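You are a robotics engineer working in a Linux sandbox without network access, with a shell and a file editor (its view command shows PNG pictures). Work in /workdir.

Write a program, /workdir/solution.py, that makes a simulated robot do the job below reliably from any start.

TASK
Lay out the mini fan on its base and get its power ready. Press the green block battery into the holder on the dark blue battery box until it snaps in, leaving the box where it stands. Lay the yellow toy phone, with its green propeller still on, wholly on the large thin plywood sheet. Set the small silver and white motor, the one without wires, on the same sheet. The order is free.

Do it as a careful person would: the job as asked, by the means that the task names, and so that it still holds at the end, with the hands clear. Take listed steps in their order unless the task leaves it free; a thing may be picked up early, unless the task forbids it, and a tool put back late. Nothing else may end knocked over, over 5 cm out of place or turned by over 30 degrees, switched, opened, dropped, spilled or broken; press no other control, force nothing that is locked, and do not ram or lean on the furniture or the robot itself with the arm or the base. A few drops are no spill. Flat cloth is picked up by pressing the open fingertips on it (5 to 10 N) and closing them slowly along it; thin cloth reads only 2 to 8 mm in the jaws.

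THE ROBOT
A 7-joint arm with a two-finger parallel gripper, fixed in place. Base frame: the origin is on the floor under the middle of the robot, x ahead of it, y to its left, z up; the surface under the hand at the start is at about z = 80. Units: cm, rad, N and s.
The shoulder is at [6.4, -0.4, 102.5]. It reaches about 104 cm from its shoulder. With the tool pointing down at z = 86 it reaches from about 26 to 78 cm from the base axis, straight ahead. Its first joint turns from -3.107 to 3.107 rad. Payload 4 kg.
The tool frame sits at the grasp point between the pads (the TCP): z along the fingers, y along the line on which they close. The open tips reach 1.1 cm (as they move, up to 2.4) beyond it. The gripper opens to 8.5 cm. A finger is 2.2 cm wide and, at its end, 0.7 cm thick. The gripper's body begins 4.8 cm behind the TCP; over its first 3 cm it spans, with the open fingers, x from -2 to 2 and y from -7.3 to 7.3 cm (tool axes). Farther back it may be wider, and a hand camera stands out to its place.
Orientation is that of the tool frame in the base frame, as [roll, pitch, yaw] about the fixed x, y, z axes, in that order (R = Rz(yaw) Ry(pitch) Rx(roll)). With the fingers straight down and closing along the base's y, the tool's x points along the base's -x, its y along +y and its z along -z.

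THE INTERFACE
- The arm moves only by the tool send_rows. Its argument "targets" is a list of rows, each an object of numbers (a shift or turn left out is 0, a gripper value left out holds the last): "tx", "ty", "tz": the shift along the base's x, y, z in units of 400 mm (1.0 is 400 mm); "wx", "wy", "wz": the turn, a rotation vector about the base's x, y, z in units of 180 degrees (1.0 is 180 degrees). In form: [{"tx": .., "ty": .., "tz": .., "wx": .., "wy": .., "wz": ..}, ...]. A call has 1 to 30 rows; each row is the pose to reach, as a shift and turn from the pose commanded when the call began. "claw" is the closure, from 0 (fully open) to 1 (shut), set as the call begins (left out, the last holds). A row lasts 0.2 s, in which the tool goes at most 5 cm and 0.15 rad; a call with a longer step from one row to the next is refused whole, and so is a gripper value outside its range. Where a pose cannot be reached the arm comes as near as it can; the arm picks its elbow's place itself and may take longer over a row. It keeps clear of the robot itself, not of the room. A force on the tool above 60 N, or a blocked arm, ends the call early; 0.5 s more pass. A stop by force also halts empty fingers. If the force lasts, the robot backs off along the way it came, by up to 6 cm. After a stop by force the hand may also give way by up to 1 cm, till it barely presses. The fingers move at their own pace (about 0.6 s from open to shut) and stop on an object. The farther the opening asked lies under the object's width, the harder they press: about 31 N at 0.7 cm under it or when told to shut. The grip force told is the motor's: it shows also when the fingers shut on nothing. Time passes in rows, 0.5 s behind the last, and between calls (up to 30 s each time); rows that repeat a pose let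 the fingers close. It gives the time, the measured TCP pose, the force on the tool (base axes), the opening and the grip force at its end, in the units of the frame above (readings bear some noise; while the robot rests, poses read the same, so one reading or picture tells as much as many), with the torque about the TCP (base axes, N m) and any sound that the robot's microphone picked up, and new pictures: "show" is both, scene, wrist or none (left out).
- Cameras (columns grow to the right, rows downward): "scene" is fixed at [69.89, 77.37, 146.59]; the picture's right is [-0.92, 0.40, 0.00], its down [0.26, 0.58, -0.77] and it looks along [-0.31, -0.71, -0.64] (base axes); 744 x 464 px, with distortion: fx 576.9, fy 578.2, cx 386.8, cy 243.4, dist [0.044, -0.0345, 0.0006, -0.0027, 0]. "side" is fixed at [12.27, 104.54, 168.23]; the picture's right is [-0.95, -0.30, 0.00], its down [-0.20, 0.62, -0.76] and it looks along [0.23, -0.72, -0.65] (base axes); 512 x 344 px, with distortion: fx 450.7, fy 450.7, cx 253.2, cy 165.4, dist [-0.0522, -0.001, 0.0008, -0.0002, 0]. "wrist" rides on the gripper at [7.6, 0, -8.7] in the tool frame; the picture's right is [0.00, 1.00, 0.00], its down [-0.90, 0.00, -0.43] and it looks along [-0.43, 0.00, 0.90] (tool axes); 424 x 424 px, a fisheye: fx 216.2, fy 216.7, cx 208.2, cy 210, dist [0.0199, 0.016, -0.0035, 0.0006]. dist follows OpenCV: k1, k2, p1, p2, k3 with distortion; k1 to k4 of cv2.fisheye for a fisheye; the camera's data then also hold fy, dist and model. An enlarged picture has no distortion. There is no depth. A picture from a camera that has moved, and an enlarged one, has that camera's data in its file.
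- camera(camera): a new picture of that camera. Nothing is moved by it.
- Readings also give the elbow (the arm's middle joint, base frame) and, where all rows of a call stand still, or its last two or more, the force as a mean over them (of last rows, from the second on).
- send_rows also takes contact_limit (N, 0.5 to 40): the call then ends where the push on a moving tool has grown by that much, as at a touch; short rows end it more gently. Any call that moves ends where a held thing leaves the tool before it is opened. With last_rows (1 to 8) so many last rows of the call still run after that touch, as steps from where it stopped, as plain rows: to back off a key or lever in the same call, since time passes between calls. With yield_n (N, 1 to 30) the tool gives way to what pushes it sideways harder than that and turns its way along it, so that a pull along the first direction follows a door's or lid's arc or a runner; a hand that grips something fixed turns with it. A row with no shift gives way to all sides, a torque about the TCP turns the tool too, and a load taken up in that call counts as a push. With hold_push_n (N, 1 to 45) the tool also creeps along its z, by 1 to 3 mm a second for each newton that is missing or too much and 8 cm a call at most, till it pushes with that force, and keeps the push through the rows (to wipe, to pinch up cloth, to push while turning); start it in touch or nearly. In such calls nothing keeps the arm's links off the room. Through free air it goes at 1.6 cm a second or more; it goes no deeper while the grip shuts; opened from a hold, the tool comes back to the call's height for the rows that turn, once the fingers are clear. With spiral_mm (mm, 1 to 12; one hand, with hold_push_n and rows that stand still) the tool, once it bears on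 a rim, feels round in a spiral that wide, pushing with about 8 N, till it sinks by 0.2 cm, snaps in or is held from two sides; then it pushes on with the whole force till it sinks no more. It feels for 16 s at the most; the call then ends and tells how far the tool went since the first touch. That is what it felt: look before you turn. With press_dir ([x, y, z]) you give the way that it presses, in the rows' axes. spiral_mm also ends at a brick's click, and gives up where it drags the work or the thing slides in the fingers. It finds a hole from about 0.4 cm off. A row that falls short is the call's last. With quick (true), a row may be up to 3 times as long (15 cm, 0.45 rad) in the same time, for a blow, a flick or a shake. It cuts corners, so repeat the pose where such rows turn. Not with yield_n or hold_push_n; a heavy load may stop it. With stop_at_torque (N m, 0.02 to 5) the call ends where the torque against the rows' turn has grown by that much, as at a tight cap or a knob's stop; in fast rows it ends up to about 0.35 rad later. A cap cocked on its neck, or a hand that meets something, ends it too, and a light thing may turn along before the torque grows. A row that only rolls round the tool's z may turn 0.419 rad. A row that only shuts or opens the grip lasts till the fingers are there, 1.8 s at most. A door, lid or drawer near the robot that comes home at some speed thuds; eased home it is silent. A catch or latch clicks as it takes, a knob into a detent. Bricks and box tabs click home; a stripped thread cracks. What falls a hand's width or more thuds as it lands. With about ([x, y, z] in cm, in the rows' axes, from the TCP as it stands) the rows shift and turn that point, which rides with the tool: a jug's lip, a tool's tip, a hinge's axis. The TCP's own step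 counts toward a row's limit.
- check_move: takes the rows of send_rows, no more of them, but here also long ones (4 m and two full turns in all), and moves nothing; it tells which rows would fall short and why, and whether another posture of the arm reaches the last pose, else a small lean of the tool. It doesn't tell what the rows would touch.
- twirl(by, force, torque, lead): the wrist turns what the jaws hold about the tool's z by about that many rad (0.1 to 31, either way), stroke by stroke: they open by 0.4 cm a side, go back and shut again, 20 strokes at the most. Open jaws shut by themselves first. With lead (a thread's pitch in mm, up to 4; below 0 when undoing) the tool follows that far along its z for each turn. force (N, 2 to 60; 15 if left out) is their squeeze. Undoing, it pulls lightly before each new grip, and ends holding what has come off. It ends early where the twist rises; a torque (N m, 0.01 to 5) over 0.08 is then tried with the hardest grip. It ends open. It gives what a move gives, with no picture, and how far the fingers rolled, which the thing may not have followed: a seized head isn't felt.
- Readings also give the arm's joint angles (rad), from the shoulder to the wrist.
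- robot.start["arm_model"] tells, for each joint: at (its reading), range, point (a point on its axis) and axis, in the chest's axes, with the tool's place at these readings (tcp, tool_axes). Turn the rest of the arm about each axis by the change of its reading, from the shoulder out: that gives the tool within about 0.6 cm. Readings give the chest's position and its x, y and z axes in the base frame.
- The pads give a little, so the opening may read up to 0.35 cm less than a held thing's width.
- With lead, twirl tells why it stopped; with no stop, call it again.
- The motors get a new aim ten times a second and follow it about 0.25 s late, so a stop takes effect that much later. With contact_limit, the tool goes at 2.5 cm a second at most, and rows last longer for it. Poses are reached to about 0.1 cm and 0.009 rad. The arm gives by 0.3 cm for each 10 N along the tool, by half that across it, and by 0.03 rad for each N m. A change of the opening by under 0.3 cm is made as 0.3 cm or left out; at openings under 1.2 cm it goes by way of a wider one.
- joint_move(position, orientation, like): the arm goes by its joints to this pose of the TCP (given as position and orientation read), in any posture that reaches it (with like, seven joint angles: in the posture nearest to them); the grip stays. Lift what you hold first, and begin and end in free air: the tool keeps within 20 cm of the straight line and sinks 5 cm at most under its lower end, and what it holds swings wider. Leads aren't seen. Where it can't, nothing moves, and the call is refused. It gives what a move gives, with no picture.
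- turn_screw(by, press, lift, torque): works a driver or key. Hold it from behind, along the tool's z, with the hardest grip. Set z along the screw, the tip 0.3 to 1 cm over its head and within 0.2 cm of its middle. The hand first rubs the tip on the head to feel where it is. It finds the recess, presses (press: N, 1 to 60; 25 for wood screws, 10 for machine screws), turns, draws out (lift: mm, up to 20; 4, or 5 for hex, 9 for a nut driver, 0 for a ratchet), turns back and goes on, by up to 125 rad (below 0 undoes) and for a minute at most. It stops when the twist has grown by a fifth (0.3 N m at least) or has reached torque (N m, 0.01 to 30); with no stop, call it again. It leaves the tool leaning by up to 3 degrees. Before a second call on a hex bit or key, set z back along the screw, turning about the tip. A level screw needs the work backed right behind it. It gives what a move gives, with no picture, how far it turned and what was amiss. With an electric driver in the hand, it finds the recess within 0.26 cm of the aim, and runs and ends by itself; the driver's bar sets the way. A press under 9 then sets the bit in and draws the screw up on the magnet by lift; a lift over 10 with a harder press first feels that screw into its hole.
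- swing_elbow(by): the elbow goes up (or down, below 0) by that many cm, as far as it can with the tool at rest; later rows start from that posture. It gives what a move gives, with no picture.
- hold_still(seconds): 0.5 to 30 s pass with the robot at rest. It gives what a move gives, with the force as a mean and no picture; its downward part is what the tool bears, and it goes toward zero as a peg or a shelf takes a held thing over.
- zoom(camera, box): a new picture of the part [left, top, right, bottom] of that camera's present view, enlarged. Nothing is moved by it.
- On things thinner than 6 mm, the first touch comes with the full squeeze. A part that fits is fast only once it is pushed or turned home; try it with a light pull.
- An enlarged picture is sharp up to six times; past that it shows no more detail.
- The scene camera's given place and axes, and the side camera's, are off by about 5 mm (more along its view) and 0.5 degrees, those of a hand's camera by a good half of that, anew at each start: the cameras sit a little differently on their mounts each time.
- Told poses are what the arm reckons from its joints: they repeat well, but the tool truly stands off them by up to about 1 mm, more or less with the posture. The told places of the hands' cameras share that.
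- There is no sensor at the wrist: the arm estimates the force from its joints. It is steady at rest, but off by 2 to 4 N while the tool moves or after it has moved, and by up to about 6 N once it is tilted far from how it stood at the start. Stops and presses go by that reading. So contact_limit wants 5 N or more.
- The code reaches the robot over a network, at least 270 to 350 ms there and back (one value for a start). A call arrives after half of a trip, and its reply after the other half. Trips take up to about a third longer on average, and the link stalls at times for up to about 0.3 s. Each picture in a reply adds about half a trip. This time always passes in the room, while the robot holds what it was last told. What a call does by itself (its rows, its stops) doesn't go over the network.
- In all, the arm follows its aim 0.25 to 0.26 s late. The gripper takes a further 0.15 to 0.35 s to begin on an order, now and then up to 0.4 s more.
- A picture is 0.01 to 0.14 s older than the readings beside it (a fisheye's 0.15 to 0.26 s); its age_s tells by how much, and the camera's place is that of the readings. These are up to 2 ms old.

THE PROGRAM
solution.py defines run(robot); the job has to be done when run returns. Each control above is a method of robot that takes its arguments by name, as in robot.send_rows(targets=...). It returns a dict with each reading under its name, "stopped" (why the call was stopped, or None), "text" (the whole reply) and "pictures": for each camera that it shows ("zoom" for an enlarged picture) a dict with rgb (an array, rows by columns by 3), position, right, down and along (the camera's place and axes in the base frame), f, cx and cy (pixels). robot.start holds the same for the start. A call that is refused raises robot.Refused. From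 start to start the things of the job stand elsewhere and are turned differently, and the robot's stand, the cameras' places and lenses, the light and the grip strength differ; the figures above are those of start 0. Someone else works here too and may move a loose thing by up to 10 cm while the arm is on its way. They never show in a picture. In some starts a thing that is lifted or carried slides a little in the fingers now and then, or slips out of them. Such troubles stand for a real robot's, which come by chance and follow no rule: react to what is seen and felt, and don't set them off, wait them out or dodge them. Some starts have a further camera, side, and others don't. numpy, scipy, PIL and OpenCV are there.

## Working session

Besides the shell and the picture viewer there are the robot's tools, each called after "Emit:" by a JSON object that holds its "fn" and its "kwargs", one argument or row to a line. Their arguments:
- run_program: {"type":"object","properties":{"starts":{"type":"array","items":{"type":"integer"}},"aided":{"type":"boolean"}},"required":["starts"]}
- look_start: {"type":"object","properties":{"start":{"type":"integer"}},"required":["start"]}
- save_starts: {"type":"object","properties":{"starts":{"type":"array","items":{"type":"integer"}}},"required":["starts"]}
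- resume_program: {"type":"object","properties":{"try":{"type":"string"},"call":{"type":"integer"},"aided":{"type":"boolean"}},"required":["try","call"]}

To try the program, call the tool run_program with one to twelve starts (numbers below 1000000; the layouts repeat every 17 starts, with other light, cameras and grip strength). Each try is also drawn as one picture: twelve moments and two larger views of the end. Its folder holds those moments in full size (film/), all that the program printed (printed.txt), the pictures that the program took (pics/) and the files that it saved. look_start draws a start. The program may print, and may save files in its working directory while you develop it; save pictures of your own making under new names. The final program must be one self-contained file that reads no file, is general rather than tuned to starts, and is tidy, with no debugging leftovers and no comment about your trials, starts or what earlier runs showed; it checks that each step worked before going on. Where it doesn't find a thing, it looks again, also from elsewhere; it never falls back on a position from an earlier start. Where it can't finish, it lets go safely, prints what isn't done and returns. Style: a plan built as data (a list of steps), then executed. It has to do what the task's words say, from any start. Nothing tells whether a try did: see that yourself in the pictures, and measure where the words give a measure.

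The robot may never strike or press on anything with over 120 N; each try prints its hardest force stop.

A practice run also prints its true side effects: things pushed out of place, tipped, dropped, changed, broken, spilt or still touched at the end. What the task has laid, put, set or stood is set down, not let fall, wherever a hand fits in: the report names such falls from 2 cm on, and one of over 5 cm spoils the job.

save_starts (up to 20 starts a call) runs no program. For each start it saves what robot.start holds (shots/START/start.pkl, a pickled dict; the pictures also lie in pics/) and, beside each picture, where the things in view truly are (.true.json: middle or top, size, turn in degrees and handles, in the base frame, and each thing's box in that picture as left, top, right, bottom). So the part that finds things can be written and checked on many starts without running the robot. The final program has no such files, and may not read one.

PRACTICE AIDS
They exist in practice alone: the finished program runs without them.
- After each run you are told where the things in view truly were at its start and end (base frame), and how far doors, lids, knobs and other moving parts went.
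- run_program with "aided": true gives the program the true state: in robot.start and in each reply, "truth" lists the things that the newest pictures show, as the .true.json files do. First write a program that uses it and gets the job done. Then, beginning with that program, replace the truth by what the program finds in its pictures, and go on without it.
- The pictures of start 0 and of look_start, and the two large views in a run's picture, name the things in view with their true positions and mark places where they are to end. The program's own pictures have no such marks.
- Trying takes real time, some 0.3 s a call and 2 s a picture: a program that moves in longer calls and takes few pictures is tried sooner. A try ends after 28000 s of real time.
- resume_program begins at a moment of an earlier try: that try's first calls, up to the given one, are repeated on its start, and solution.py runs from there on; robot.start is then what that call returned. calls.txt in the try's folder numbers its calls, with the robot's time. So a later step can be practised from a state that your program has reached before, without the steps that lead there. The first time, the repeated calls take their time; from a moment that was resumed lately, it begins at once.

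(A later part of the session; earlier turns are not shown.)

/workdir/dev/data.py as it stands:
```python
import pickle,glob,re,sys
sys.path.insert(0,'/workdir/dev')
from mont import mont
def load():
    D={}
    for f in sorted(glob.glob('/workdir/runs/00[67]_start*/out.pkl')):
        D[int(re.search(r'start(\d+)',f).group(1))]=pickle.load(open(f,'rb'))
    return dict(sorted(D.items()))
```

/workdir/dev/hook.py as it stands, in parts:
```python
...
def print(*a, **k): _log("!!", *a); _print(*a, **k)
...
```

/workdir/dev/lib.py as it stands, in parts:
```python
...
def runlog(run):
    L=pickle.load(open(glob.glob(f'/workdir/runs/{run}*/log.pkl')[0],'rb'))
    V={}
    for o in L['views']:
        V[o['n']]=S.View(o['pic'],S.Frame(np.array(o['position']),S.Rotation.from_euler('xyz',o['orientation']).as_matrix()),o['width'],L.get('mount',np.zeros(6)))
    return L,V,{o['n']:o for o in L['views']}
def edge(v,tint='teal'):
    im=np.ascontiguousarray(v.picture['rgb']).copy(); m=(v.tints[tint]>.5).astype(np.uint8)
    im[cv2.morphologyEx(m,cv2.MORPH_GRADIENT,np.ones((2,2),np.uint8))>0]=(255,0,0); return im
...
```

```bash
cd /workdir && cat src/f_arm.py src/g_bench.py
```

```text
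# --------------------------------------------------------------------------- the arm and its camera

CLEAR = 8.0  # an empty hand travels with all its parts this high over the table
CABINET_DEPTH = 17.0  # a wall cabinet hangs over so much of the back of the bench ...
CABINET_HEIGHT = 22.5  # ... this high over it
FINGERTIPS = np.array([[x, 0.0, TIP] for x in (-FINGER_HALF_WIDTH, FINGER_HALF_WIDTH)])
HAND = np.array(  # points on the gripper's body, its cameras and the wrist, in the tool's frame
    [[x, y, z] for x in (-2.0, 2.0) for y in (-7.3, 7.3) for z in (-4.8, -8.0)]
    + [[x, y, z] for x in (-6.5, 9.2) for y in (-2.0, 2.0) for z in (-8.0, -11.5)]
    + [[9.0, y, z] for y in (-4.5, 4.5) for z in (-15.0, -19.0)]
    + [[4.8 * x, 4.8 * y, -z] for x, y in COMPASS[::5] for z in range(12, 37, 3)])


def best(options, complaint):
    """The choice with the lowest cost among (cost, choice); an infinite cost rules it out."""
    cost, choice = min(options, key=lambda option: option[0], default=(math.inf, None))
    if cost == math.inf:
        raise Setback(complaint)
    return choice


class Arm:
    """Moves the tool along straight lines, and knows which poses are within easy reach."""

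    def __init__(self, robot):
        self.robot, self.reading = robot, robot.start
        model = robot.start["arm_model"]
        joints = np.array(model["point"])
        self.shoulder = robot.start["chest position"] + np.r_[joints[0, :2], joints[1, 2]]
        self.upper_arm, self.forearm, self.hand = np.linalg.norm(
            np.diff([joints[1], joints[3], joints[5], model["tcp"]], axis=0), axis=1)
        self.table = 80.0
        self.bench_back = math.inf
        self.sounds = ""
        self.aim = self.pose  # the pose last commanded, which the next rows start from

    def call(self, control, **arguments):
        try:
            reply = getattr(self.robot, control)(**arguments)
        except self.robot.Refused as refusal:
            raise Setback(f"{control} was refused: {refusal}") from refusal
        self.reading = {**self.reading, **reply}
        self.sounds += str(reply.get("heard") or "")
        return reply

    @property
    def pose(self):
        return Frame(np.array(self.reading["position"], float),
                     Rotation.from_euler("xyz", self.reading["orientation"]).as_matrix())

    @property
    def opening(self):
        return self.reading["gripper_width"]

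    @property
    def upward_force(self):
        return self.reading["wrist_force"][2]

    def posture(self, pose):
        """Reach and bearing of the wrist, its twist (0 at the joint's stop) and its bend, elbow up."""
        fingers = pose.axes[:, 2]
        span = pose.origin - self.hand * fingers - self.shoulder
        reach, bearing = np.linalg.norm(span), math.atan2(span[1], span[0])
        cosine = (reach ** 2 + self.forearm ** 2 - self.upper_arm ** 2) / (2 * reach * self.forearm)
        slope = math.asin(span[2] / reach) - math.acos(np.clip(cosine, -1.0, 1.0))
        forearm = about_z(bearing) @ [math.cos(slope), 0.0, math.sin(slope)] @ pose.axes
        return reach, bearing, math.atan2(-forearm[1], -forearm[0]) % math.tau, math.acos(forearm[2])

    def strain(self, pose):
        """0 for an easy pose, more near a limit of the arm or the room, infinite beyond one."""
        reach, _, twist, bend = self.posture(pose)
        x, _, z = pose.outward(HAND).T
        to_cabinet = np.maximum(self.bench_back - CABINET_DEPTH - x, self.table + CABINET_HEIGHT - z)
        slack = np.array([(self.upper_arm + self.forearm - 1.2 - reach) / 5.0, (reach - 26.0) / 6.0,
                          (abs(wrap(twist)) - 0.17) / 0.4, (2.0 - bend) / 0.3,
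                          (z.min() - self.table - 1.0) / 4.0, to_cabinet.min() / 3.0])
        return math.inf if slack.min() < 0 else float(np.sum((1 - np.minimum(slack, 1)) ** 2))

    def effort(self, pose):
        """A small cost for the turn that it takes to come to the pose."""
        return 0.05 * abs(self.posture(pose)[2] - self.posture(self.pose)[2])

    def cleared(self, pose):
        """The pose, raised if need be so that the hand passes over all things on the bench."""
        lowest = pose.outward(np.vstack([HAND, FINGERTIPS]))[:, 2].min()
        return pose.moved(max(self.table + CLEAR - lowest, 0.0) * UP)

    def line(self, start, goal, step=4.0):
        """The rows' poses from start to goal, turning the way that avoids the wrist's stop."""
        _, old_bearing, old_twist, _ = self.posture(start)
        _, new_bearing, new_twist, _ = self.posture(goal)
        about = new_twist - old_twist + new_bearing - old_bearing
        spin = wrap(goal.yaw - start.yaw)
        if abs(spin) > 0.3:
            spin = about + wrap(spin - about)
        tilt = Rotation.from_matrix((about_z(spin) @ start.axes).T @ goal.axes).as_rotvec()
        rows = math.ceil(max(start.distance(goal) / step, (abs(spin) + np.linalg.norm(tilt)) / 0.14, 1))
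        return [Frame(start.origin + share * (goal.origin - start.origin),
                      about_z(share * spin) @ start.axes @ Rotation.from_rotvec(share * tilt).as_matrix())
                for share in np.linspace(0.0, 1.0, rows + 1)[1:]]

    def route(self, goal, step=4.0):
        """A line to the goal, or if that is too hard a detour that turns at an easy distance."""
        start = self.pose

        def drawn_in(pose, radius):
            outward = (pose.origin - self.shoulder) * [1.0, 1.0, 0.0]
            return pose.moved(radius * unit(outward) - outward)

        def through(*stops):
            return [pose for leg in itertools.pairwise([start, *stops, goal]) for pose in self.line(*leg, step)]

        routes = [through()] + [through(drawn_in(start, radius), drawn_in(goal, radius)) for radius in (56, 46)]
        return min(routes, key=lambda poses: (sum(self.strain(pose) == math.inf for pose in poses), len(poses)))

    def follow(self, poses, **options):
        """Sends the poses as rows; tells why the arm stopped early, or None."""
        for first in range(0, len(poses), 20):
            part = poses[first:first + 20]
            rows = [np.r_[(pose.origin - self.aim.origin) / 40.0,
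                          Rotation.from_matrix(pose.axes @ self.aim.axes.T).as_rotvec() / math.pi] for pose in part]
            stopped = self.call("send_rows", **options, targets=[
                dict(zip(("tx", "ty", "tz", "wx", "wy", "wz"), row.tolist())) for row in rows])["stopped"]
            arrived = not stopped and self.pose.distance(part[-1]) < 0.25 and self.pose.angle(part[-1]) < 0.02
            self.aim = part[-1].toward(self.pose, 0.3) if arrived else self.pose
            if stopped:
                return stopped
        return None

    def go(self, goal, step=4.0):
        """Moves through free air to the goal."""
        stopped = self.follow(self.route(goal, step))
        if stopped:
            raise Setback(stopped)
        if self.pose.distance(goal) > 1.5 or self.pose.angle(goal) > 0.1:
            raise Setback("the arm fell short of its goal")

    def shift(self, offset, step=2.0, **options):
        return self.follow(self.line(self.aim, self.aim.moved(offset), step), **options)

    def feel_down(self, height, step, force=6.0):
        """Lowers the TCP to the height or until it meets the force; tells how far it stayed above."""
        self.shift((height - self.aim.origin[2]) * UP, step, contact_limit=force)
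        return self.pose.origin[2] - height

    def touch(self, height):
        """Feels for something that is expected at the height of the TCP; tells how much higher it is."""
        return self.feel_down(height - 0.5, 0.15, 7.0) - 0.5

    def feel_for_hole(self, force):
        """Feels round on a rim in a small spiral, and pushes down with the force once it sinks."""
        self.call("send_rows", targets=[{}] * 10, hold_push_n=force, spiral_mm=5.0, press_dir=[0.0, 0.0, -1.0])
        self.aim = self.pose

    def rise(self):
        climb = self.cleared(self.pose).origin - self.pose.origin
        if climb[2] > 0.5:
            self.shift(climb)

    def travel(self, goal):
        self.rise()
        self.go(goal)

    def set_opening(self, opening):
        claw = float(np.clip(1.0 - opening / FULL_OPENING, 0.0, 1.0))
        self.call("send_rows", targets=[{}] * 3, claw=claw)

    def unfold(self, goal):
        """Goes to the goal by the joints, into the elbow-up posture that posture() describes."""
        _, bearing, twist, _ = self.posture(goal)
        self.call("joint_move", position=goal.origin.tolist(),
                  orientation=Rotation.from_matrix(goal.axes).as_euler("xyz").tolist(),
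                  like=[bearing, 0.45, 0.0, 1.15, 0.0, 1.55, twist - math.pi])
        self.aim = self.pose


class Camera:
    """The hand's camera."""

    def __init__(self, arm):
        self.arm = arm
        self.mount = np.zeros(6)
        self.first = self.view_of("wrist")
        self.offset = self.first.tool.inward(self.first.camera.origin)

    def view_of(self, name):
        return View(self.arm.reading["pictures"][name], self.arm.pose, self.arm.opening, self.mount)

    def wide_view(self):
        self.arm.call("camera", camera="wrist")
        return self.view_of("wrist")

    def close_view(self, point, radius):
        """An enlarged picture of what lies within the radius of the point."""
        local = self.arm.pose.inward(point)
        size = np.array(self.first.picture["rgb"].shape[1::-1])
        half = self.first.lens[0][0] * math.atan(radius / np.linalg.norm(local - self.offset))
        half = int(np.clip(half, 30, 0.4 * size.min()))
        middle = np.clip(self.first.project(self.first.tool.outward(local)), half, size - half).astype(int)
        self.arm.call("zoom", camera="wrist", box=np.r_[middle - half, middle + half].tolist())
        return self.view_of("zoom")

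    def aimed(self, point, heading, lean, distance, tilt):
        """The tool's pose from which the camera sees the point at this distance and tilt."""
        eye = point + distance * about_z(heading) @ [-math.sin(tilt), 0.0, math.cos(tilt)]
        pose = Frame.tool(eye, heading, lean)
        return self.arm.cleared(pose.moved(-pose.axes @ self.offset))

    def vantage(self, point, distance, tilt, from_elsewhere):
        """An easy pose for a look at the point, if asked from another side than the present one."""
        arm = self.arm
        options = []
        for turn in np.linspace(0.0, math.tau, 16, endpoint=False):
            for lean in (0.0, 0.15, 0.3, 0.5, 0.7, -0.2):
                pose = self.aimed(point, arm.pose.yaw + turn, lean, distance, tilt + 0.7 * lean)
                same_side = from_elsewhere and math.cos(turn) > 0.2
                options.append((arm.strain(pose) + arm.effort(pose) + abs(lean) + same_side, pose))
        return best(options, "there is no pose from which to look")


# --------------------------------------------------------------------------- keeping track of things

OVERVIEWS = (  # TCP and heading of poses that show the whole bench, and others for a second look
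    [((54, -12, 112), 0.2), ((52, 25, 112), 0.8), ((35, 49, 111), 1.35)],
    [((28, 56, 106), 2.2), ((50, 40, 106), 2.0), ((58, 8, 106), 1.5), ((44, -18, 106), 1.0)])


def margin_on(sheet, thing, frame):
    """How far the thing's outline keeps inside the edges of the sheet."""
    corners = sheet.inward(frame.outward(thing.corners))[:, :2]
    return float((np.array(SHEET.size[:2]) / 2 - np.abs(corners)).min())


def distance_to(thing, frame, points):
    """How far the nearest of the points lies from the thing, seen from above."""
    local = frame.inward(points)[..., :2]
    nearest = np.clip(local, thing.corners[0, :2], thing.corners[-1, :2])
    return float(np.linalg.norm(local - nearest, axis=-1).min())


class Bench:
    """Where the things were last seen, and how to find them again."""

    def __init__(self, arm, camera):
        self.arm, self.camera = arm, camera
        self.places = {}
        self.overview = []
        self.last_view = None
        self.missed = False  # whether the last look failed
        self.calibrated = False

    def look_round(self, overview):
        views = []
        for origin, heading in overview:
            self.arm.travel(Frame.tool(origin, heading))
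            views.append(self.camera.wide_view())
        self.overview = views

    def bare_mat(self, points):
        """For each point, whether any picture of the overview shows bare mat there."""
        return np.any([view.shows(points) & (view.sample(view.tints["mat"], points) > 0.5)
                       for view in self.overview], axis=0)

    def free_spot(self, radius):
        """The middle of a bare piece of the mat within easy reach."""
        points = grid(40.0, 0.5) + [50.0, 0.0, self.arm.table]
        room = 0.5 * cv2.distanceTransform(self.bare_mat(points).astype(np.uint8), cv2.DIST_L2, 5)
        costs = np.linalg.norm(points[..., :2] - [42.0, 0.0], axis=-1) + 10 * np.maximum(radius - room, 0)
        return points[np.unravel_index(costs.argmin(), costs.shape)]

    def survey(self):
        """Takes the overview, finds the back of the bench and calibrates the camera on the felt."""
        arm, camera = self.arm, self.camera
        arm.unfold(Frame.tool(*OVERVIEWS[0][0]))
        self.look_round(OVERVIEWS[0])
        points = grid(50.0, 0.5) + [75.0, 0.0, arm.table]
        arm.bench_back = points[0, self.bare_mat(points).sum(axis=0) > 20, 0].max(initial=90.0)
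        spot = self.free_spot(6.5)
        bearing = math.atan2(*(spot - arm.shoulder)[1::-1])
        views = []
        for twist, *aim in ((0.4, 0.0, 22, 0.2), (0.4, 0.4, 30, 0.55), (1.9, 0.0, 30, 0.4),
                            (3.4, 0.0, 21, 0.0), (3.4, -0.45, 26, 0.0), (1.9, -0.4, 23, -0.15)):
            arm.travel(camera.aimed(spot, bearing + twist, *aim))
            views.append(camera.close_view(spot, 6.5))
        camera.mount, arm.table = calibration(views, spot)
        self.overview = [replace(view, mount=camera.mount) for view in self.overview]
        self.calibrated = True

    def crowding(self, tool):
        """A cost for those parts of a slanting hand that hang low over other things."""
        parts = tool.outward(HAND)
        low = parts[parts[:, 2] < self.arm.table + 5.5] * [1.0, 1.0, 0.0] + self.arm.table * UP
        if not len(low):
            return 0.0
        return 12.0 * float(np.mean(~self.bare_mat(low[:, None] + grid(2.0, 1.0).reshape(-1, 3))))

    def is_over(self, thing, point, within=0.5):
        return thing in self.places and distance_to(thing, self.places[thing], point) < within

    def sight(self, thing, near, half=3.0):
        """Looks for the thing near a point from where the hand is; gives its frame or None."""
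        table = self.arm.table
        ground = table + SHEET.size[2] * (thing is not SHEET and self.is_over(SHEET, near))
        near = np.r_[near[:2], ground + thing.level]
        view = self.last_view = self.camera.close_view(near, thing.radius + half)
        if thing is BATTERY:
            grounds = [ground] + [table + BOX.size[2]] * self.is_over(BOX, near, half)
            fits = [loose_battery_fit(view, near, height) for height in grounds]
        elif thing is MOTOR and self.is_over(SHEET, near, 1.5):
            fits = [outline_fit(look, view, near, half) for look in (MOTOR, MOTOR_ON_SHEET)]
        else:
            fits = [outline_fit(BOX_PRINT if thing is BOX else thing, view, near, half)]
        score, frame = max(fits, key=lambda fit: fit[0])
        known = thing in self.places and self.places[thing].distance(frame) < 1.0
        self.missed = score < thing.sure * (0.7 if known else 1.0)
        if self.missed:
            return None
        self.places[thing] = frame
        return frame

    def inspect(self, thing, near):
        """Goes for a close look at the point; gives the thing's frame or None."""
        tilt = 0.4 if thing is BATTERY else 0.15 + 0.15 * self.missed
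        self.arm.travel(self.camera.vantage(near, 16.0 + 1.1 * thing.radius, tilt, self.missed))
        return self.sight(thing, near)

    def leads(self, thing, views, half):
        """The likeliest places of the thing within reach in these wide pictures, the best first."""
        found = [sighting for view in views for sighting in sightings(
            thing, view, np.r_[view.tool.origin[:2], self.arm.table + thing.level], half, count=4)]
        spots = []
        for score, frame in sorted(found, key=lambda sighting: -sighting[0]):
            spot = frame.origin
            within = np.linalg.norm(spot - self.arm.shoulder) < 92 and 18 < spot[0] < self.arm.bench_back - 10
            if score > 0.7 * thing.sure and within and all(np.linalg.norm(spot - seen) > 3 for seen in spots):
                spots.append(spot)
        return spots[:3]

    def places_to_try(self, thing):
        if thing in self.places:
            yield self.places[thing].origin
        else:
            yield from self.leads(thing, self.overview, 40.0)[:1]
        yield from self.leads(thing, [self.camera.wide_view()], 25.0)[:2]
        for overview in OVERVIEWS:
            self.look_round(overview)
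            yield from self.leads(thing, self.overview, 40.0)

    def find(self, thing):
        """The thing's frame from a close look: where it was, round about there, or anywhere."""
        for spot in self.places_to_try(thing):
            with suppress(Setback):
                if self.inspect(thing, spot):
                    return self.places[thing]
        raise Setback(f"the {thing.name} was not found")
```

```bash
cd /workdir && cat src/h_hand.py && cat dev/hook.py dev/lib.py dev/ed.py
```

```text
# --------------------------------------------------------------------------- picking up and setting down

GAP = 0.7  # between an open pad and the thing
GIVE = 0.03  # how far the arm yields for each newton
SLIDE = 2.2  # how far a load may have slid down between the fingers
LEANS = (0.0, -0.17, 0.17, -0.35, 0.35)


@dataclass(frozen=True)
class Grasp:
    tool: Frame
    width: float
    cost: float
    blind: bool = False  # on the way there the camera is too low for a good look

    @classmethod
    def at(cls, contact, tip_height, heading, lean, width, cost=0.0):
        """The pads on both sides of the contact point, their lowest corner at tip_height."""
        tool = Frame.tool(contact, heading, lean)
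        depth = (contact[2] - tip_height - FINGER_HALF_WIDTH * abs(math.sin(lean))) / math.cos(lean)
        return cls(tool.moved((depth - TIP) * tool.axes[:, 2]), width, cost + 2.0 * abs(lean))

    def clutter(self, view, own_tint, ground):
        """The share of the room for the open fingers in which the view shows other things."""
        along, aside = np.meshgrid(np.linspace(-1.4, 1.4, 9), np.linspace(0.5, GAP + 1.0, 6) + self.width / 2)
        finger = np.stack([along, aside, np.zeros_like(along)], axis=-1)
        middle = np.r_[self.tool.outward([0.0, 0.0, TIP])[:2], ground + 0.8]
        points = Frame.level(middle, self.tool.yaw).outward(np.concatenate([finger, -finger]))
        other = 1.0 - view.sample(np.maximum(view.tints["mat"], view.tints[own_tint]), points)
        return float(np.mean(other * view.shows(points)))


@dataclass(frozen=True)
class Load:
    """A thing in the hand."""
    thing: Thing
    hold: Frame  # the thing's frame in the tool's
    width: float
    source: Frame  # the tool's pose where it was picked up


class Hand:
    """Picks things up, carries them low over the bench and sets them down."""

    def __init__(self, arm, bench):
        self.arm, self.bench = arm, bench
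        self.load = None

    def difficulty(self, tool, approach):
        """The cost of bringing the tool to a pose by way of the approach's pose."""
        arm = self.arm
        cost = arm.strain(tool) + arm.strain(approach(tool)) + arm.effort(tool)
        return cost + self.bench.crowding(tool) if cost < math.inf else cost

    def choose_goal(self, hold, goals, approach):
        """The cost and the tool's pose for the easiest of the thing's (cost, frame) goals."""
        grip, cheapest = hold.inverse(), (math.inf, None)
        for cost, goal in sorted(goals, key=lambda goal: goal[0]):
            if cost >= cheapest[0]:
                break
            cost += self.difficulty(goal @ grip, approach)
            if cost < cheapest[0]:
                cheapest = (cost, goal @ grip)
        return cheapest

    def goal(self, goals, approach):
        """The tool's pose with the load at the easiest of its goals."""
        return best([self.choose_goal(self.load.hold, goals, approach)],
                    f"no place for the {self.load.thing.name} is within reach")

    def choose_grasp(self, frame, grasps, goals, approach):
        options = [(grasp.cost + self.difficulty(grasp.tool, self.arm.cleared), grasp) for grasp in grasps]
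        return best(((cost + self.choose_goal(grasp.tool.inverse() @ frame, goals, approach)[0], grasp)
                     for cost, grasp in options if cost < math.inf), "no grasp is within reach")

    def close_in(self, thing, grasps_of, goals, approach):
        """Brings the open fingers just over the thing, checking its place on the way; gives the grasp."""
        arm, bench = self.arm, self.bench
        frame = bench.places[thing]
        for _ in range(4):
            grasp = self.choose_grasp(frame, grasps_of(frame), goals, approach)
            arm.rise()
            for height in (arm.cleared(grasp.tool).origin[2] - grasp.tool.origin[2], 3.2):
                arm.go(grasp.tool.moved(height * UP))
                frame = frame if grasp.blind else bench.sight(thing, frame.origin)
                if not frame:
                    raise Setback(f"the {thing.name} is no longer where it was")
                planned = grasp.tool
                grasp = min(grasps_of(frame), key=lambda new: new.tool.distance(planned) + 10 * new.tool.angle(planned))
                if grasp.tool.distance(planned) > 0.8 or grasp.tool.angle(planned) > 0.2:
                    break
            else:
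                arm.set_opening(grasp.width + 2 * GAP)
                arm.go(grasp.tool.moved(3.0 * UP))
                return grasp
        raise Setback(f"the {thing.name} does not keep its place")

    def pick(self, thing, grasps_of, goals, approach):
        """Grips the thing, last seen a moment ago, in a way that also suits one of its goals."""
        arm = self.arm
        grasp = self.close_in(thing, grasps_of, goals, approach)
        if all(arm.feel_down(grasp.tool.origin[2], 0.4, force) > 0.25 for force in (6.0, 9.0)):
            raise Setback(f"the fingers met something beside the {thing.name}")
        arm.set_opening(0.0)
        if abs(arm.opening - grasp.width) > 0.45:
            raise Setback(f"the fingers did not close on the {thing.name}")
        frame = self.bench.places[thing]
        twist = wrap(arm.pose.yaw - grasp.tool.yaw)
        hold = arm.pose.inverse() @ replace(frame, axes=about_z(twist) @ frame.axes)
        self.load = Load(thing, hold.moved([0.0, -hold.origin[1], 0.0]), arm.opening, arm.pose)

    @property
    def holding(self):
        return self.load is not None and abs(self.arm.opening - self.load.width) < 0.5

    def check_load(self):
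        if not self.holding:
            raise Setback(f"the {self.load.thing.name} slipped out of the fingers")

    def carry(self, goal):
        """Lifts the load and takes it to the goal, no higher than the way there needs."""
        arm, load = self.arm, self.load
        height = max(goal.origin[2], arm.pose.origin[2])
        tall = [self.bench.places[thing].origin for thing in (BOX, BATTERY)
                if load.thing is not BATTERY and thing in self.bench.places]
        if tall and any(distance_to(load.thing, pose @ load.hold, np.array(tall)) < 5.5 for pose in arm.route(goal)):
            height += 3.5
        for pose in (arm.pose, goal):
            lifted = pose.moved((height - pose.origin[2]) * UP)
            if lifted.distance(arm.pose) > 0.2 or lifted.angle(arm.pose) > 0.02:
                arm.go(lifted, step=2.5)
                self.check_load()

    def release(self, gap=GAP):
        """Takes any push off the load, opens the fingers and lifts the hand clear."""
        arm, load = self.arm, self.load
        if arm.upward_force > 7.0:
            arm.shift(GIVE * (arm.upward_force - 3.0) * UP)
        self.bench.places[load.thing] = arm.pose @ load.hold
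        arm.set_opening(load.width + 2 * gap)
        self.load = None
        arm.rise()
        arm.set_opening(FULL_OPENING)

    def set_down(self, goal):
        """Lowers the load from over the goal until it rests, and lets go."""
        arm = self.arm
        arm.go(goal.moved(SLIDE * UP))
        above = arm.feel_down(goal.origin[2] - 0.9, 0.2) - 0.9
        if above > 0.25 and self.holding:  # an early touch is only believed when it is felt again
            above = arm.feel_down(goal.origin[2] - 0.9, 0.15) - 0.9
        self.check_load()
        if above > SLIDE - 0.2:
            raise Setback(f"something is in the way under the {self.load.thing.name}")
        self.release()

    def recover(self):
        """Puts a load back where it came from, or notes where it was lost, and clears the hand."""
        arm = self.arm
        if self.holding:
            with suppress(Setback):
                self.carry(self.load.source.moved(4.2 * UP))
                self.set_down(self.load.source)
        if self.holding:
            arm.feel_down(arm.table + TIP, 0.3, 8.0)
            self.release()
        if self.load:
            self.bench.places[self.load.thing] = arm.pose @ self.load.hold
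            self.load = None
        elif arm.opening > 0.5:
            arm.set_opening(arm.opening + GAP)
        arm.rise()
        arm.set_opening(FULL_OPENING)


# ---- development hook
import pickle, time, traceback
LOG = dict(views=[], truth={}, t0=time.time())
NAMES = {"plywood sheet": "plywood sheet", "toy phone": "toy phone bottle", "spare motor": "spare motor",
         "battery box": "battery box", "block battery": "green"}
def _note(r):
    for t in r.get("truth") or []:
        n = t["name"]
        if n == "rechargeable block battery":
            others = LOG.setdefault("others", [])
            if "green" not in LOG["truth"] or LOG.get("t", 0) < 14:
                if t.get("tilt"): others.append(t["centre"]); continue
            if any(np.linalg.norm(np.subtract(t["centre"], o)) < 0.5 for o in others): continue
            n = "green"
        LOG["truth"][n] = t
_F = open("log.txt", "w"); _print = print
def _log(*a): _print(f"[{LOG.get('n',0):3d} {LOG.get('t',0):3.0f}]", *a, file=_F, flush=True)
def print(*a, **k): _log("!!", *a); _print(*a, **k)
def _r(v, k=2): return np.round(np.asarray(v, float), k).tolist()
_call = Arm.call
def call(self, control, **kw):
    if "n" not in LOG: _note(self.robot.start)
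    LOG["n"] = LOG.get("n", 0) + 1
    r = _call(self, control, **kw); _note(r); LOG["t"] = self.reading.get("time_s", 0)
    if VERBOSE or r.get("stopped") or r.get("heard"):
        if control == "send_rows" and (VERBOSE or "contact_limit" not in kw or r.get("heard")):
            _log("   rows", len(kw["targets"]), _r(r["position"]), "F", _r(r["wrist_force"], 0), "w", r["gripper_width"], r.get("heard") or "", (r.get("stopped") or "")[:110])
    for name, pic in (r.get("pictures") or {}).items():
        LOG["views"].append(dict(n=LOG["n"], pic=pic, position=self.reading["position"], orientation=self.reading["orientation"], width=self.opening, truth=dict(LOG["truth"])))
    return r
Arm.call = call
def _err(thing, frame):
    t = LOG["truth"].get(NAMES[thing.name])
    if not t: return ""
    return f"err {_r(frame.origin[:2] - t['centre'][:2])} yaw {math.degrees(wrap(2*(frame.yaw - math.radians(t['yaw'])))/2):.1f} tilt {t['tilt']}"
def _wrap(name, tell):
    f = globals()[name]
    def g(*a, **k):
        out = f(*a, **k); tell(out, *a)
        if LOG["views"]: LOG["views"][-1].setdefault("fits", []).append((name, getattr(a[0], "name", ""), out[0], out[1].origin, out[1].axes))
        return out
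    globals()[name] = g
_wrap("outline_fit", lambda o, th, *a: _log("fit", th.name, round(o[0], 2), _r(o[1].origin, 1), round(o[1].yaw, 2), _err(th, o[1])))
_wrap("loose_battery_fit", lambda o, *a: _log("fit battery", round(o[0], 2), _r(o[1].origin, 1), "upright" if is_upright(o[1]) else "LYING", _err(BATTERY, o[1])))
_wrap("held_battery_fit", lambda o, v, h, d: _log("held", round(o[0], 2), _r(o[1].origin - h.origin), _err(BATTERY, v.tool @ o[1]), 'dz', round((v.tool @ o[1]).origin[2] - 0.18 - LOG['truth'].get('green', {'centre': [0,0,0]})['centre'][2], 2)))
def _method(cls, name, tell):
    f = getattr(cls, name)
    def g(self, *a, **k):
        out = f(self, *a, **k); tell(self, out, *a); return out
    setattr(cls, name, g)
_method(Bench, "survey", lambda s, o: (LOG.update(mount=s.camera.mount, table=s.arm.table), _log("calib", _r(s.camera.mount, 3), round(s.arm.table, 2), "back", s.arm.bench_back)))
_method(Hand, "pick", lambda s, o, th, *a: _log("PICKED", th.name, _r(s.arm.pose.origin), "head", round(s.arm.pose.yaw, 2), "lean", round(s.arm.pose.lean, 2), "w", s.arm.opening, "F", s.arm.reading["gripper_force"]))
_method(Arm, "feel_down", lambda s, o, *a: _log("  felt", round(o, 2), "z", round(s.pose.origin[2], 2), "F", _r(s.reading["wrist_force"], 0), "stop" if s.reading["stopped"] else ""))
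_method(Job, "push_until_snap", lambda s, o, h, *a: _log("pushed", s.snapped, round(s.arm.pose.origin[2] - h, 2)))
_method(Job, "battery_in_holder", lambda s, o: _log("in holder", o))
_method(Silhouette, "fit", lambda s, o, f, g, *a: a and np.ndim(a[0]) == 1 and a[0][-1] == 0.02 and o[0] and _log("  seat fit", round(o[0], 2), _r(o[1].origin - f(g).origin)))
_method(Hand, "goal", lambda s, o, *a: _log("goal", _r(o.origin), "head", round(o.yaw, 2), "lean", round(o.lean, 2)))
import os
_TEST = globals().get("TEST", "")
if "drop" in _TEST:
    _carry = Hand.carry
    def carry(self, goal):
        if self.load.thing is BATTERY and not LOG.get("dropped"):
            LOG["dropped"] = True
            rng = np.random.default_rng(int(1000 * abs(self.bench.places[BOX].origin[0])) + SEED)
            share = rng.uniform(0.0, 1.0); p = self.arm.pose
            self.arm.go(p.moved((goal.origin[2] - p.origin[2]) * UP), 2.5)
            p = self.arm.pose.toward(goal, share)
            self.arm.go(Frame(p.origin, Rotation.from_rotvec(0.25 * unit(np.r_[rng.normal(size=2), 0])).as_matrix() @ p.axes), 2.5)
            _log("DROP at", round(share, 2)); self.arm.set_opening(5.0); self.check_load()
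        _carry(self, goal)
    Hand.carry = carry
if "soft" in _TEST:
    _push = Job.push_until_snap
    def push_until_snap(self, h, forces):
        _push(self, h, () if self.hand.load else forces)
    Job.push_until_snap = push_until_snap
if "off" in _TEST:
    _aim = Job.aim_battery
    def aim_battery(self):
        h = _aim(self); rng = np.random.default_rng(int(1000 * abs(self.bench.places[BOX].origin[0])) + SEED)
        d = unit(np.r_[rng.normal(size=2), 0]) * rng.uniform(0.2, 0.45); _log("OFFSET", _r(d @ self.bench.places[BOX].axes)); self.arm.shift(d)
        return h
    Job.aim_battery = aim_battery
_method(Arm, "feel_for_hole", lambda s, o, *a: _log("SPIRAL", _r(s.pose.origin), s.reading["text"][:330].replace(chr(10), " ")))
if "only" in _TEST: del PLAN[2:]
if "stop" in _TEST:
    class Stop(Exception): pass
    def _stop(self):
        for _ in range(2): self.bench.missed = True; self.bench.inspect(BATTERY, self.bench.places[BATTERY].origin)
        raise Stop()
    Job.stand_battery_up = _stop
_run = run
def run(robot):
    try:
        _run(robot)
    except Exception as e:
        _log(traceback.format_exc()); _print("EXC", repr(e))
    _log("end; real", round(time.time() - LOG["t0"]))
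    if SAVE: pickle.dump(LOG, open("log.pkl", "wb"))
import sys,glob,pickle,types,time
sys.path.insert(0,'/workdir/dev')
import numpy as np, cv2
from data import load, mont
np.set_printoptions(precision=2,suppress=True,linewidth=200)
def source(): return ''.join(open(f).read() for f in sorted(glob.glob('/workdir/src/*.py')))
S=types.ModuleType('S'); sys.modules['S']=S; exec(compile(source(),'S','exec'),S.__dict__)
M0=pickle.load(open('/workdir/dev/mounts.pkl','rb'))
def mkview(o,s,out=None):
    m=M0[s][:6].copy(); m[3:]*=-1
    return S.View(o['pic'],S.Frame(np.array(o['position']),S.Rotation.from_euler('xyz',o['orientation']).as_matrix()),o['width'],m)
def truth(T,name):
    t=T[name]; c=np.array(t['centre'],float); y=np.radians(t['yaw'])
    if name=='toy phone bottle': y+=np.pi; c=c-0.6*np.array([np.cos(y),np.sin(y),0])
    return S.Frame.level(c,y)
def runlog(run):
    L=pickle.load(open(glob.glob(f'/workdir/runs/{run}*/log.pkl')[0],'rb'))
    V={}
    for o in L['views']:
        V[o['n']]=S.View(o['pic'],S.Frame(np.array(o['position']),S.Rotation.from_euler('xyz',o['orientation']).as_matrix()),o['width'],L.get('mount',np.zeros(6)))
    return L,V,{o['n']:o for o in L['views']}
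def edge(v,tint='teal'):
    im=np.ascontiguousarray(v.picture['rgb']).copy(); m=(v.tints[tint]>.5).astype(np.uint8)
    im[cv2.morphologyEx(m,cv2.MORPH_GRADIENT,np.ones((2,2),np.uint8))>0]=(255,0,0); return im
def showmask(v,z):
    im=np.ascontiguousarray(v.picture['rgb']).copy(); P=np.r_[v.tool.origin[:2],z]+S.grid(25,.1); sh=v.shows(P)
    e=cv2.morphologyEx(sh.astype(np.uint8),cv2.MORPH_GRADIENT,np.ones((2,2),np.uint8))>0
    for u,w in v.project(P[e]).round().astype(int):
        if 0<=u<im.shape[1] and 0<=w<im.shape[0]: cv2.circle(im,(int(u),int(w)),1,(255,0,255),-1)
    return im
def sub(p,a,b):
    s=open(p).read(); assert a in s,(p,a); open(p,'w').write(s.replace(a,b))
def between(p,a,b,new):
    s=open(p).read(); i=s.index(a); j=s.index(b,i) if b else len(s); open(p,'w').write(s[:i]+new+s[j:])
```

```bash
cd /workdir && cat src/i_job.py
```

```text
# --------------------------------------------------------------------------- the job

WELL = np.array([0.0, 1.15, 0.0])  # the holder's mouth in the frame of the box's top
WELL_DEPTH = 1.23  # how far the battery's foot is under the top when it has snapped in
ON_CATCH, ON_RIM = 0.5, 0.95  # how much higher it stands before the snap, and if it has missed
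HOVER = WELL_DEPTH + SLIDE


def seats(box):
    """The battery's two frames when it is home in the holder."""
    return [(0.0, box @ Frame.level(WELL + (BATTERY_FOOT - WELL_DEPTH) * UP, turn)) for turn in (0.0, math.pi)]


def past_the_well(tool):
    """From the tool's pose with the battery home: one from which the camera sees the box's print."""
    return tool.moved(about_z(tool.yaw) @ [3.5, 0.0, HOVER])


def over(tool):
    return tool.moved(3.0 * UP)


class Job:
    def __init__(self, robot):
        self.arm = Arm(robot)
        self.camera = Camera(self.arm)
        self.bench = Bench(self.arm, self.camera)
        self.hand = Hand(self.arm, self.bench)
        self.snapped = False

    # ---- the battery

    def work_on_battery(self):
        """Does what the battery needs next, according to where it is found."""
        if self.battery_in_holder():
            self.press_battery()
        elif is_upright(self.bench.find(BATTERY)):
            self.insert_battery()
        else:
            self.stand_battery_up()

    def battery_in_holder(self):
        (_, seat), _ = seats(self.bench.find(BOX))
        shape = Silhouette(self.bench.last_view, seat.origin)
        for height in (ON_CATCH / 2, ON_RIM):
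            expected = seat.moved(height * UP)
            score, battery = shape.fit(expected.moved, np.zeros(3), np.array([0.5, 0.5, 0.02]), seat.origin[2])
            if score > BATTERY.sure and battery.distance(expected) < 0.4:
                self.bench.places[BATTERY] = battery
                return True
        return False

    def upright_grasps(self, battery):
        foot = battery.origin[2] - BATTERY_FOOT
        grasps = [Grasp.at(np.r_[battery.origin[:2], foot + 3.7], foot + 2.35, battery.yaw + quarter * math.pi / 2,
                           lean, BATTERY.size[(quarter + 1) % 2], 0.0 if quarter % 2 else 0.4)
                  for quarter in range(4) for lean in (*LEANS, -0.52, 0.52, 0.65)]
        return self.with_clutter(grasps, "teal", 2.0)

    def fallen_grasps(self, battery):
        """Grasps across the lying battery, straight or slanting toward its terminals."""
        heading = math.atan2(*-battery.axes[1::-1, 2])
        width, height = BATTERY.size[1::-1] if abs(battery.axes[2, 0]) > 0.7 else BATTERY.size[:2]
        grasps = [Grasp.at(battery.outward([0.0, 0.0, shift]), battery.origin[2] - height / 2 + 0.25,
                           heading + turn, lean, width, 0.2 * abs(shift - 0.5))
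                  for turn, lean in ((0, 0.0), (0, 0.5), (0, 0.6), (math.pi, 0.0), (math.pi, -0.8), (math.pi, -0.95))
                  for shift in (0.5, 1.2, -0.3)]
        return self.with_clutter([replace(grasp, blind=abs(grasp.tool.lean) > 0.3) for grasp in grasps], "teal", 6.0)

    def with_clutter(self, grasps, tint, weight):
        view = self.bench.last_view
        return [replace(grasp, cost=grasp.cost + weight * grasp.clutter(view, tint, self.arm.table))
                for grasp in grasps]

    def stand_battery_up(self):
        """Stands the fallen battery on its terminals or, failing that, lays it where this is easier."""
        hand, spot, battery = self.hand, self.bench.free_spot(7.0), self.bench.find(BATTERY)
        if is_upright(battery):
            return
        reluctance = 6.0 if np.linalg.norm(battery.origin - spot) > 4.0 else 30.0
        goals = [(0.0, resting(UPRIGHT, spot[2], [*spot[:2], yaw])) for yaw in np.arange(16) * math.pi / 8]
        goals += [(reluctance, resting(stance, spot[2], [*spot[:2], math.pi + turn]))
                  for stance in (ON_FACE, ON_EDGE) for turn in (-0.8, 0.0, 0.8)]
        hand.pick(BATTERY, self.fallen_grasps, goals, over)
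        goal = hand.goal(goals, over)
        hand.carry(over(goal))
        hand.set_down(goal)

    def insert_battery(self):
        arm, bench, hand = self.arm, self.bench, self.hand
        hand.pick(BATTERY, self.upright_grasps, seats(bench.places[BOX]), past_the_well)
        self.check_hold(doubt=(0.5, 0.3, 0.01))
        home = self.aim_battery().origin[2]
        arm.sounds = ""
        above = arm.touch(home)
        hand.check_load()
        if above > ON_CATCH + 0.1:
            arm.feel_for_hole(12.0)
        self.push_until_snap(home, (16.0, 28.0))
        hand.check_load()
        if not self.snapped and arm.pose.origin[2] - home > (ON_CATCH + ON_RIM) / 2:
            raise Setback("the battery did not find the holder")
        hand.release(gap=0.4)

    def check_hold(self, doubt):
        """Looks how the battery sits in the fingers."""
        load = self.hand.load
        view = self.camera.close_view(self.arm.pose.outward(load.hold.origin) - 1.5 * UP, 3.0)
        score, hold = held_battery_fit(view, load.hold, doubt)
        if score < BATTERY.sure:
            raise Setback("the battery sits askew in the fingers")
        self.hand.load = replace(load, hold=hold)

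    def home_pose(self):
        return self.hand.goal(seats(self.bench.places[BOX]), past_the_well)

    def aim_battery(self):
        """Brings the battery right over the holder; gives the tool's pose with the battery home."""
        arm, bench, hand = self.arm, self.bench, self.hand
        for _ in range(3):
            before = bench.places[BOX]
            hand.carry(past_the_well(self.home_pose()))
            box = bench.sight(BOX, before.origin, 2.0)
            if not box:
                raise Setback("the battery box is no longer where it was")
            if box.distance(before) < 0.7:
                break
        arm.go(self.home_pose().moved(HOVER * UP))
        hand.check_load()
        self.check_hold(doubt=(0.01, 0.05, 1.0))
        home = self.home_pose()
        arm.go(home.moved((WELL_DEPTH + 0.9) * UP))
        return home

    def push_until_snap(self, home_height, forces):
        """Pushes down with each of the forces in turn, until the snap is heard."""
        for force in forces:
            if "snap" not in self.arm.sounds:
                self.arm.feel_down(home_height - 0.3 - GIVE * force, 0.15, force)
        self.snapped = "snap" in self.arm.sounds

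    def press_battery(self):
        """Presses on the top of the battery in the holder with the shut fingertips."""
        arm = self.arm
        (_, seat), _ = seats(self.bench.places[BOX])
        top = seat.origin + BATTERY.size[2] / 2 * UP
        poses = [Grasp.at(top, top[2], seat.yaw + quarter * math.pi / 2, lean, 0.0).tool
                 for quarter in range(4) for lean in (0.0, 0.17, 0.35, 0.52, 0.65)]
        home = best(((self.hand.difficulty(pose, over) + 2.0 * pose.lean, pose) for pose in poses),
                    "the battery's top is out of reach")
        arm.travel(over(home))
        arm.set_opening(0.0)
        arm.go(home.moved(1.8 * UP))
        arm.sounds = ""
        above = arm.touch(home.origin[2])
        self.push_until_snap(home.origin[2], (20.0, 32.0, 40.0))
        self.snapped = self.snapped or -0.35 < above < ON_CATCH / 3  # then it was home already
        arm.shift(3.0 * UP)
        arm.set_opening(FULL_OPENING)
        if not self.snapped and above > (ON_CATCH + ON_RIM) / 2 and is_upright(self.bench.find(BATTERY)):
            self.insert_battery()

    # ---- the phone and the motor

    def lies_on_sheet(self, thing):
        bench = self.bench
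        sheet = bench.find(SHEET)
        variant, needed = (MOTOR_ON_SHEET, MOTOR.sure) if thing is MOTOR else (thing, thing.sure)
        score, frame = outline_fit(variant, bench.last_view, sheet.origin + thing.level * UP, 10.0)
        if score < 0.7 * needed or margin_on(sheet, thing, frame) < 0.0:
            return False
        frame = bench.inspect(thing, frame.origin)
        return bool(frame) and margin_on(sheet, thing, frame) > 0.4

    def spots_on_sheet(self, thing):
        """The (cost, frame) of places on the sheet, well inside it and apart from the other thing."""
        places = self.bench.places
        sheet, other = places[SHEET], MOTOR if thing is PHONE else PHONE
        if thing is PHONE:
            middle = Frame.level([-sum(PHONE.span[:2]) / 2, 0.0, 0.0])
            choices = [(0.3 * abs(abs(y) - 2.8) + abs(x) / 4 + abs(skew), Frame.level([x, y, 0], turn + skew) @ middle)
                       for x in (-1, 0, 1) for y in (-3.6, -2.8, -1.5, 0, 1.5, 2.8, 3.6)
                       for turn in (0, math.pi) for skew in (-0.3, 0, 0.3)]
        else:
            choices = [(0.0, Frame.level([x, y, 0], yaw)) for x in (-5, -2.5, 0, 2.5, 5) for y in (-4.6, -3.8, 3.8, 4.6)
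                       for yaw in np.linspace(0, math.tau, 12, endpoint=False)]
        spots = []
        for cost, local in choices:
            frame = (sheet @ local).moved(thing.level * UP)
            margin, apart = margin_on(sheet, thing, frame), 9.0
            if other in places and self.bench.is_over(SHEET, places[other].origin):
                phone, motor = (frame, places[other]) if thing is PHONE else (places[other], frame)
                apart = distance_to(PHONE, phone, motor.origin)
            if margin > 1.0 and apart > 2.8:
                spots.append((cost + max(2.2 - margin, 0) ** 2 + max(4.2 - apart, 0) ** 2, frame))
        return spots

    def lying_grasps(self, thing, frame):
        shifts, tint = ((1.0, 2.2, -0.2), "yellow") if thing is PHONE else ((0.1,), "metal")
        grasps = [Grasp.at(frame.outward([shift, 0.0, 0.0]), frame.origin[2] - thing.level + 0.3,
                           frame.yaw + turn, lean, thing.size[1], 0.3 * abs(shift - shifts[0]))
                  for shift in shifts for turn in (0.0, math.pi) for lean in LEANS]
        return self.with_clutter(grasps, tint, 6.0)

    def lay_on_sheet(self, thing):
        bench, hand = self.bench, self.hand
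        bench.find(thing)
        spots = self.spots_on_sheet(thing)
        hand.pick(thing, partial(self.lying_grasps, thing), spots, over)
        goal = hand.goal(spots, over)
        hand.carry(over(goal))
        view, points = self.camera.wide_view(), bench.places[SHEET].outward(grid(6.5, 0.5) * [1.4, 1.0, 1.0])
        if np.mean(view.sample(view.tints["mat"], points) * view.shows(points)) > 0.06:
            raise Setback("the sheet is no longer where it was")
        hand.set_down(goal)


# --------------------------------------------------------------------------- the plan

@dataclass(frozen=True)
class Step:
    name: str
    is_done: Callable
    do: Callable


PLAN = [
    Step("survey the bench and calibrate the camera",
         lambda job: job.bench.calibrated, lambda job: job.bench.survey()),
    Step("press the battery into the holder until it snaps in",
         lambda job: job.snapped, lambda job: job.work_on_battery()),
    Step("lay the phone on the sheet",
         lambda job: job.lies_on_sheet(PHONE), lambda job: job.lay_on_sheet(PHONE)),
    Step("set the motor on the sheet",
         lambda job: job.lies_on_sheet(MOTOR), lambda job: job.lay_on_sheet(MOTOR)),
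]
ATTEMPTS = 12


def carry_out(step, job):
    """Does the step until its check holds, or the attempts are used up; tells whether it holds."""
    for attempt in range(ATTEMPTS + 1):
        try:
            if step.is_done(job):
                return True
            if attempt < ATTEMPTS:
                step.do(job)
        except Setback as setback:
            print(f"Setback in '{step.name}': {setback}")
            with suppress(Setback):
                job.hand.recover()
    return False


def run(robot):
    job = Job(robot)
    for _ in range(2):  # the second pass makes sure that the later steps have undone nothing
        undone = [step for step in PLAN if not carry_out(step, job)]
    with suppress(Setback):
        job.arm.travel(Frame.tool(*OVERVIEWS[0][1]))
    for step in undone:
        print(f"Not done: {step.name}")
```

```bash
cd /workdir && cat runs/015_start5/log.txt | cut -c1-200 | head -60; cat > dev/t30.py <<'EOF'
from lib import *
L,V,O=runlog('015_start5')
ks=sorted(V); print(ks)
ims=[]
for n in ks:
    if any(f[0]=='held_battery_fit' for f in O[n].get('fits',[])):
        print(n,[ (f[0],round(f[2],2)) for f in O[n]['fits']])
        ims.append(cv2.resize(edge(V[n]),(480,480)))
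cv2.imwrite('/workdir/dev/o.png',np.hstack(ims)[...,::-1])
EOF
cd dev && python t30.py
```

```text
[ 19  46] calib [0.303, -0.23, 0.079, 0.001, 0.004, 0.0] 79.94 back 94.0
[ 21  51] fit battery box 0.6 [69.7, 6.9, 82.5] 1.56 err [-0.07, 0.08] yaw 0.4 tilt 0
[ 21  51] in holder False
[ 23  56] fit battery 0.98 [39.0, 13.1, 82.5] upright err [-0.03, 0.11] yaw 0.2 tilt 0
[ 25  58] fit battery 0.97 [38.9, 13.1, 82.5] upright err [-0.08, 0.09] yaw -0.2 tilt 0
[ 27  60] fit battery 0.96 [38.9, 13.1, 82.5] upright err [-0.06, 0.09] yaw 0.3 tilt 0
[ 30  66]   felt -0.07 z 84.77 F [-1.0, -1.0, 0.0] 
[ 31  68] PICKED block battery [38.72, 13.1, 84.92] head -3.14 lean -0.17 w 2.58 F 35.3
[ 32  68] held 0.99 [-0.01, -0.01, -0.0] err [-0.07, 0.12] yaw 0.2 tilt 1 dz -0.06
[ 32  68] goal [68.37, 6.88, 86.29] head 3.13 lean -0.17
[ 35  72] fit battery box 0.59 [69.7, 6.9, 82.5] 1.56 err [-0.08, 0.11] yaw 0.5 tilt 0
[ 35  72] goal [68.36, 6.91, 86.29] head 3.13 lean -0.17
[ 37  74] held 0.43 [-1.84, 3.24, 10.94] err [-0.06, -3.09] yaw 0.4 tilt 1 dz -11.22
[ 37  74] !! Setback in 'press the battery into the holder until it snaps in': the battery sits askew in the fingers
[ 40  83]   felt 0.89 z 84.91 F [-0.0, -0.0, 2.0] stop
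[ 47  94] fit battery box 0.61 [69.7, 6.9, 82.5] 1.56 err [-0.08, 0.13] yaw 0.4 tilt 0
[ 47  94] in holder False
[ 49  97] fit battery 0.96 [38.9, 13.2, 82.5] upright err [-0.09, 0.16] yaw 0.4 tilt 0
[ 51 100] fit battery 0.98 [38.9, 13.1, 82.5] upright err [-0.07, 0.12] yaw -0.0 tilt 0
[ 53 101] fit battery 0.96 [38.9, 13.1, 82.5] upright err [-0.1, 0.13] yaw 0.5 tilt 0
[ 56 108]   felt 0.01 z 84.85 F [-0.0, 0.0, 1.0] 
[ 57 109] PICKED block battery [38.71, 13.1, 84.88] head -3.13 lean -0.18 w 2.58 F 35.0
[ 58 109] held 0.99 [-0.02, -0.08, -0.0] err [-0.12, 0.08] yaw 0.5 tilt 0 dz -0.06
[ 58 109] goal [68.39, 6.87, 86.25] head 3.13 lean -0.18
[ 61 114] fit battery box 0.6 [69.7, 6.9, 82.5] 1.56 err [-0.09, 0.1] yaw 0.5 tilt 0
[ 61 114] goal [68.38, 6.84, 86.25] head 3.13 lean -0.18
[ 63 116] held 0.98 [-0.02, 0.08, 0.13] err [-0.11, 0.17] yaw 0.2 tilt 0 dz -0.25
[ 63 116] goal [68.38, 6.92, 86.39] head 3.13 lean -0.18
[ 64 118] OFFSET [-0.44, -0.04, 0.0]
[ 66 122]   felt 1.23 z 87.12 F [-0.0, -0.0, 1.0] stop
[ 67 129]    rows 10 [68.14, 6.86, 86.66] F [-1.0, -1.0, 3.0] w 2.58  stopped in row 10: it sank and bears again, or is held from two sides; the commanded pose is now the measured 
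[ 67 129] SPIRAL [68.14, 6.86, 86.66] time_s: 129.1 position: [68.14, 6.86, 86.66] orientation: [3.138, -0.184, -0.007] wrist_force: [-1.4, -1.3, 2.9] mean force: [-0.97, 0.22, 8.31] torque: [0.24, -0
[ 68 132]    rows 8 [68.18, 6.86, 86.22] F [-3.0, -2.0, 11.0] w 2.58 snap 
[ 68 132]   felt 0.61 z 86.22 F [-3.0, -2.0, 11.0] 
[ 68 132] pushed True -0.17
[ 73 143] end; real 131
[3, 5, 7, 9, 11, 13, 15, 17, 19, 21, 23, 25, 27, 32, 35, 37, 47, 49, 51, 53, 58, 61, 63]
32 [('held_battery_fit', 0.99)]
37 [('held_battery_fit', 0.43)]
58 [('held_battery_fit', 0.99)]
63 [('held_battery_fit', 0.98)]
```

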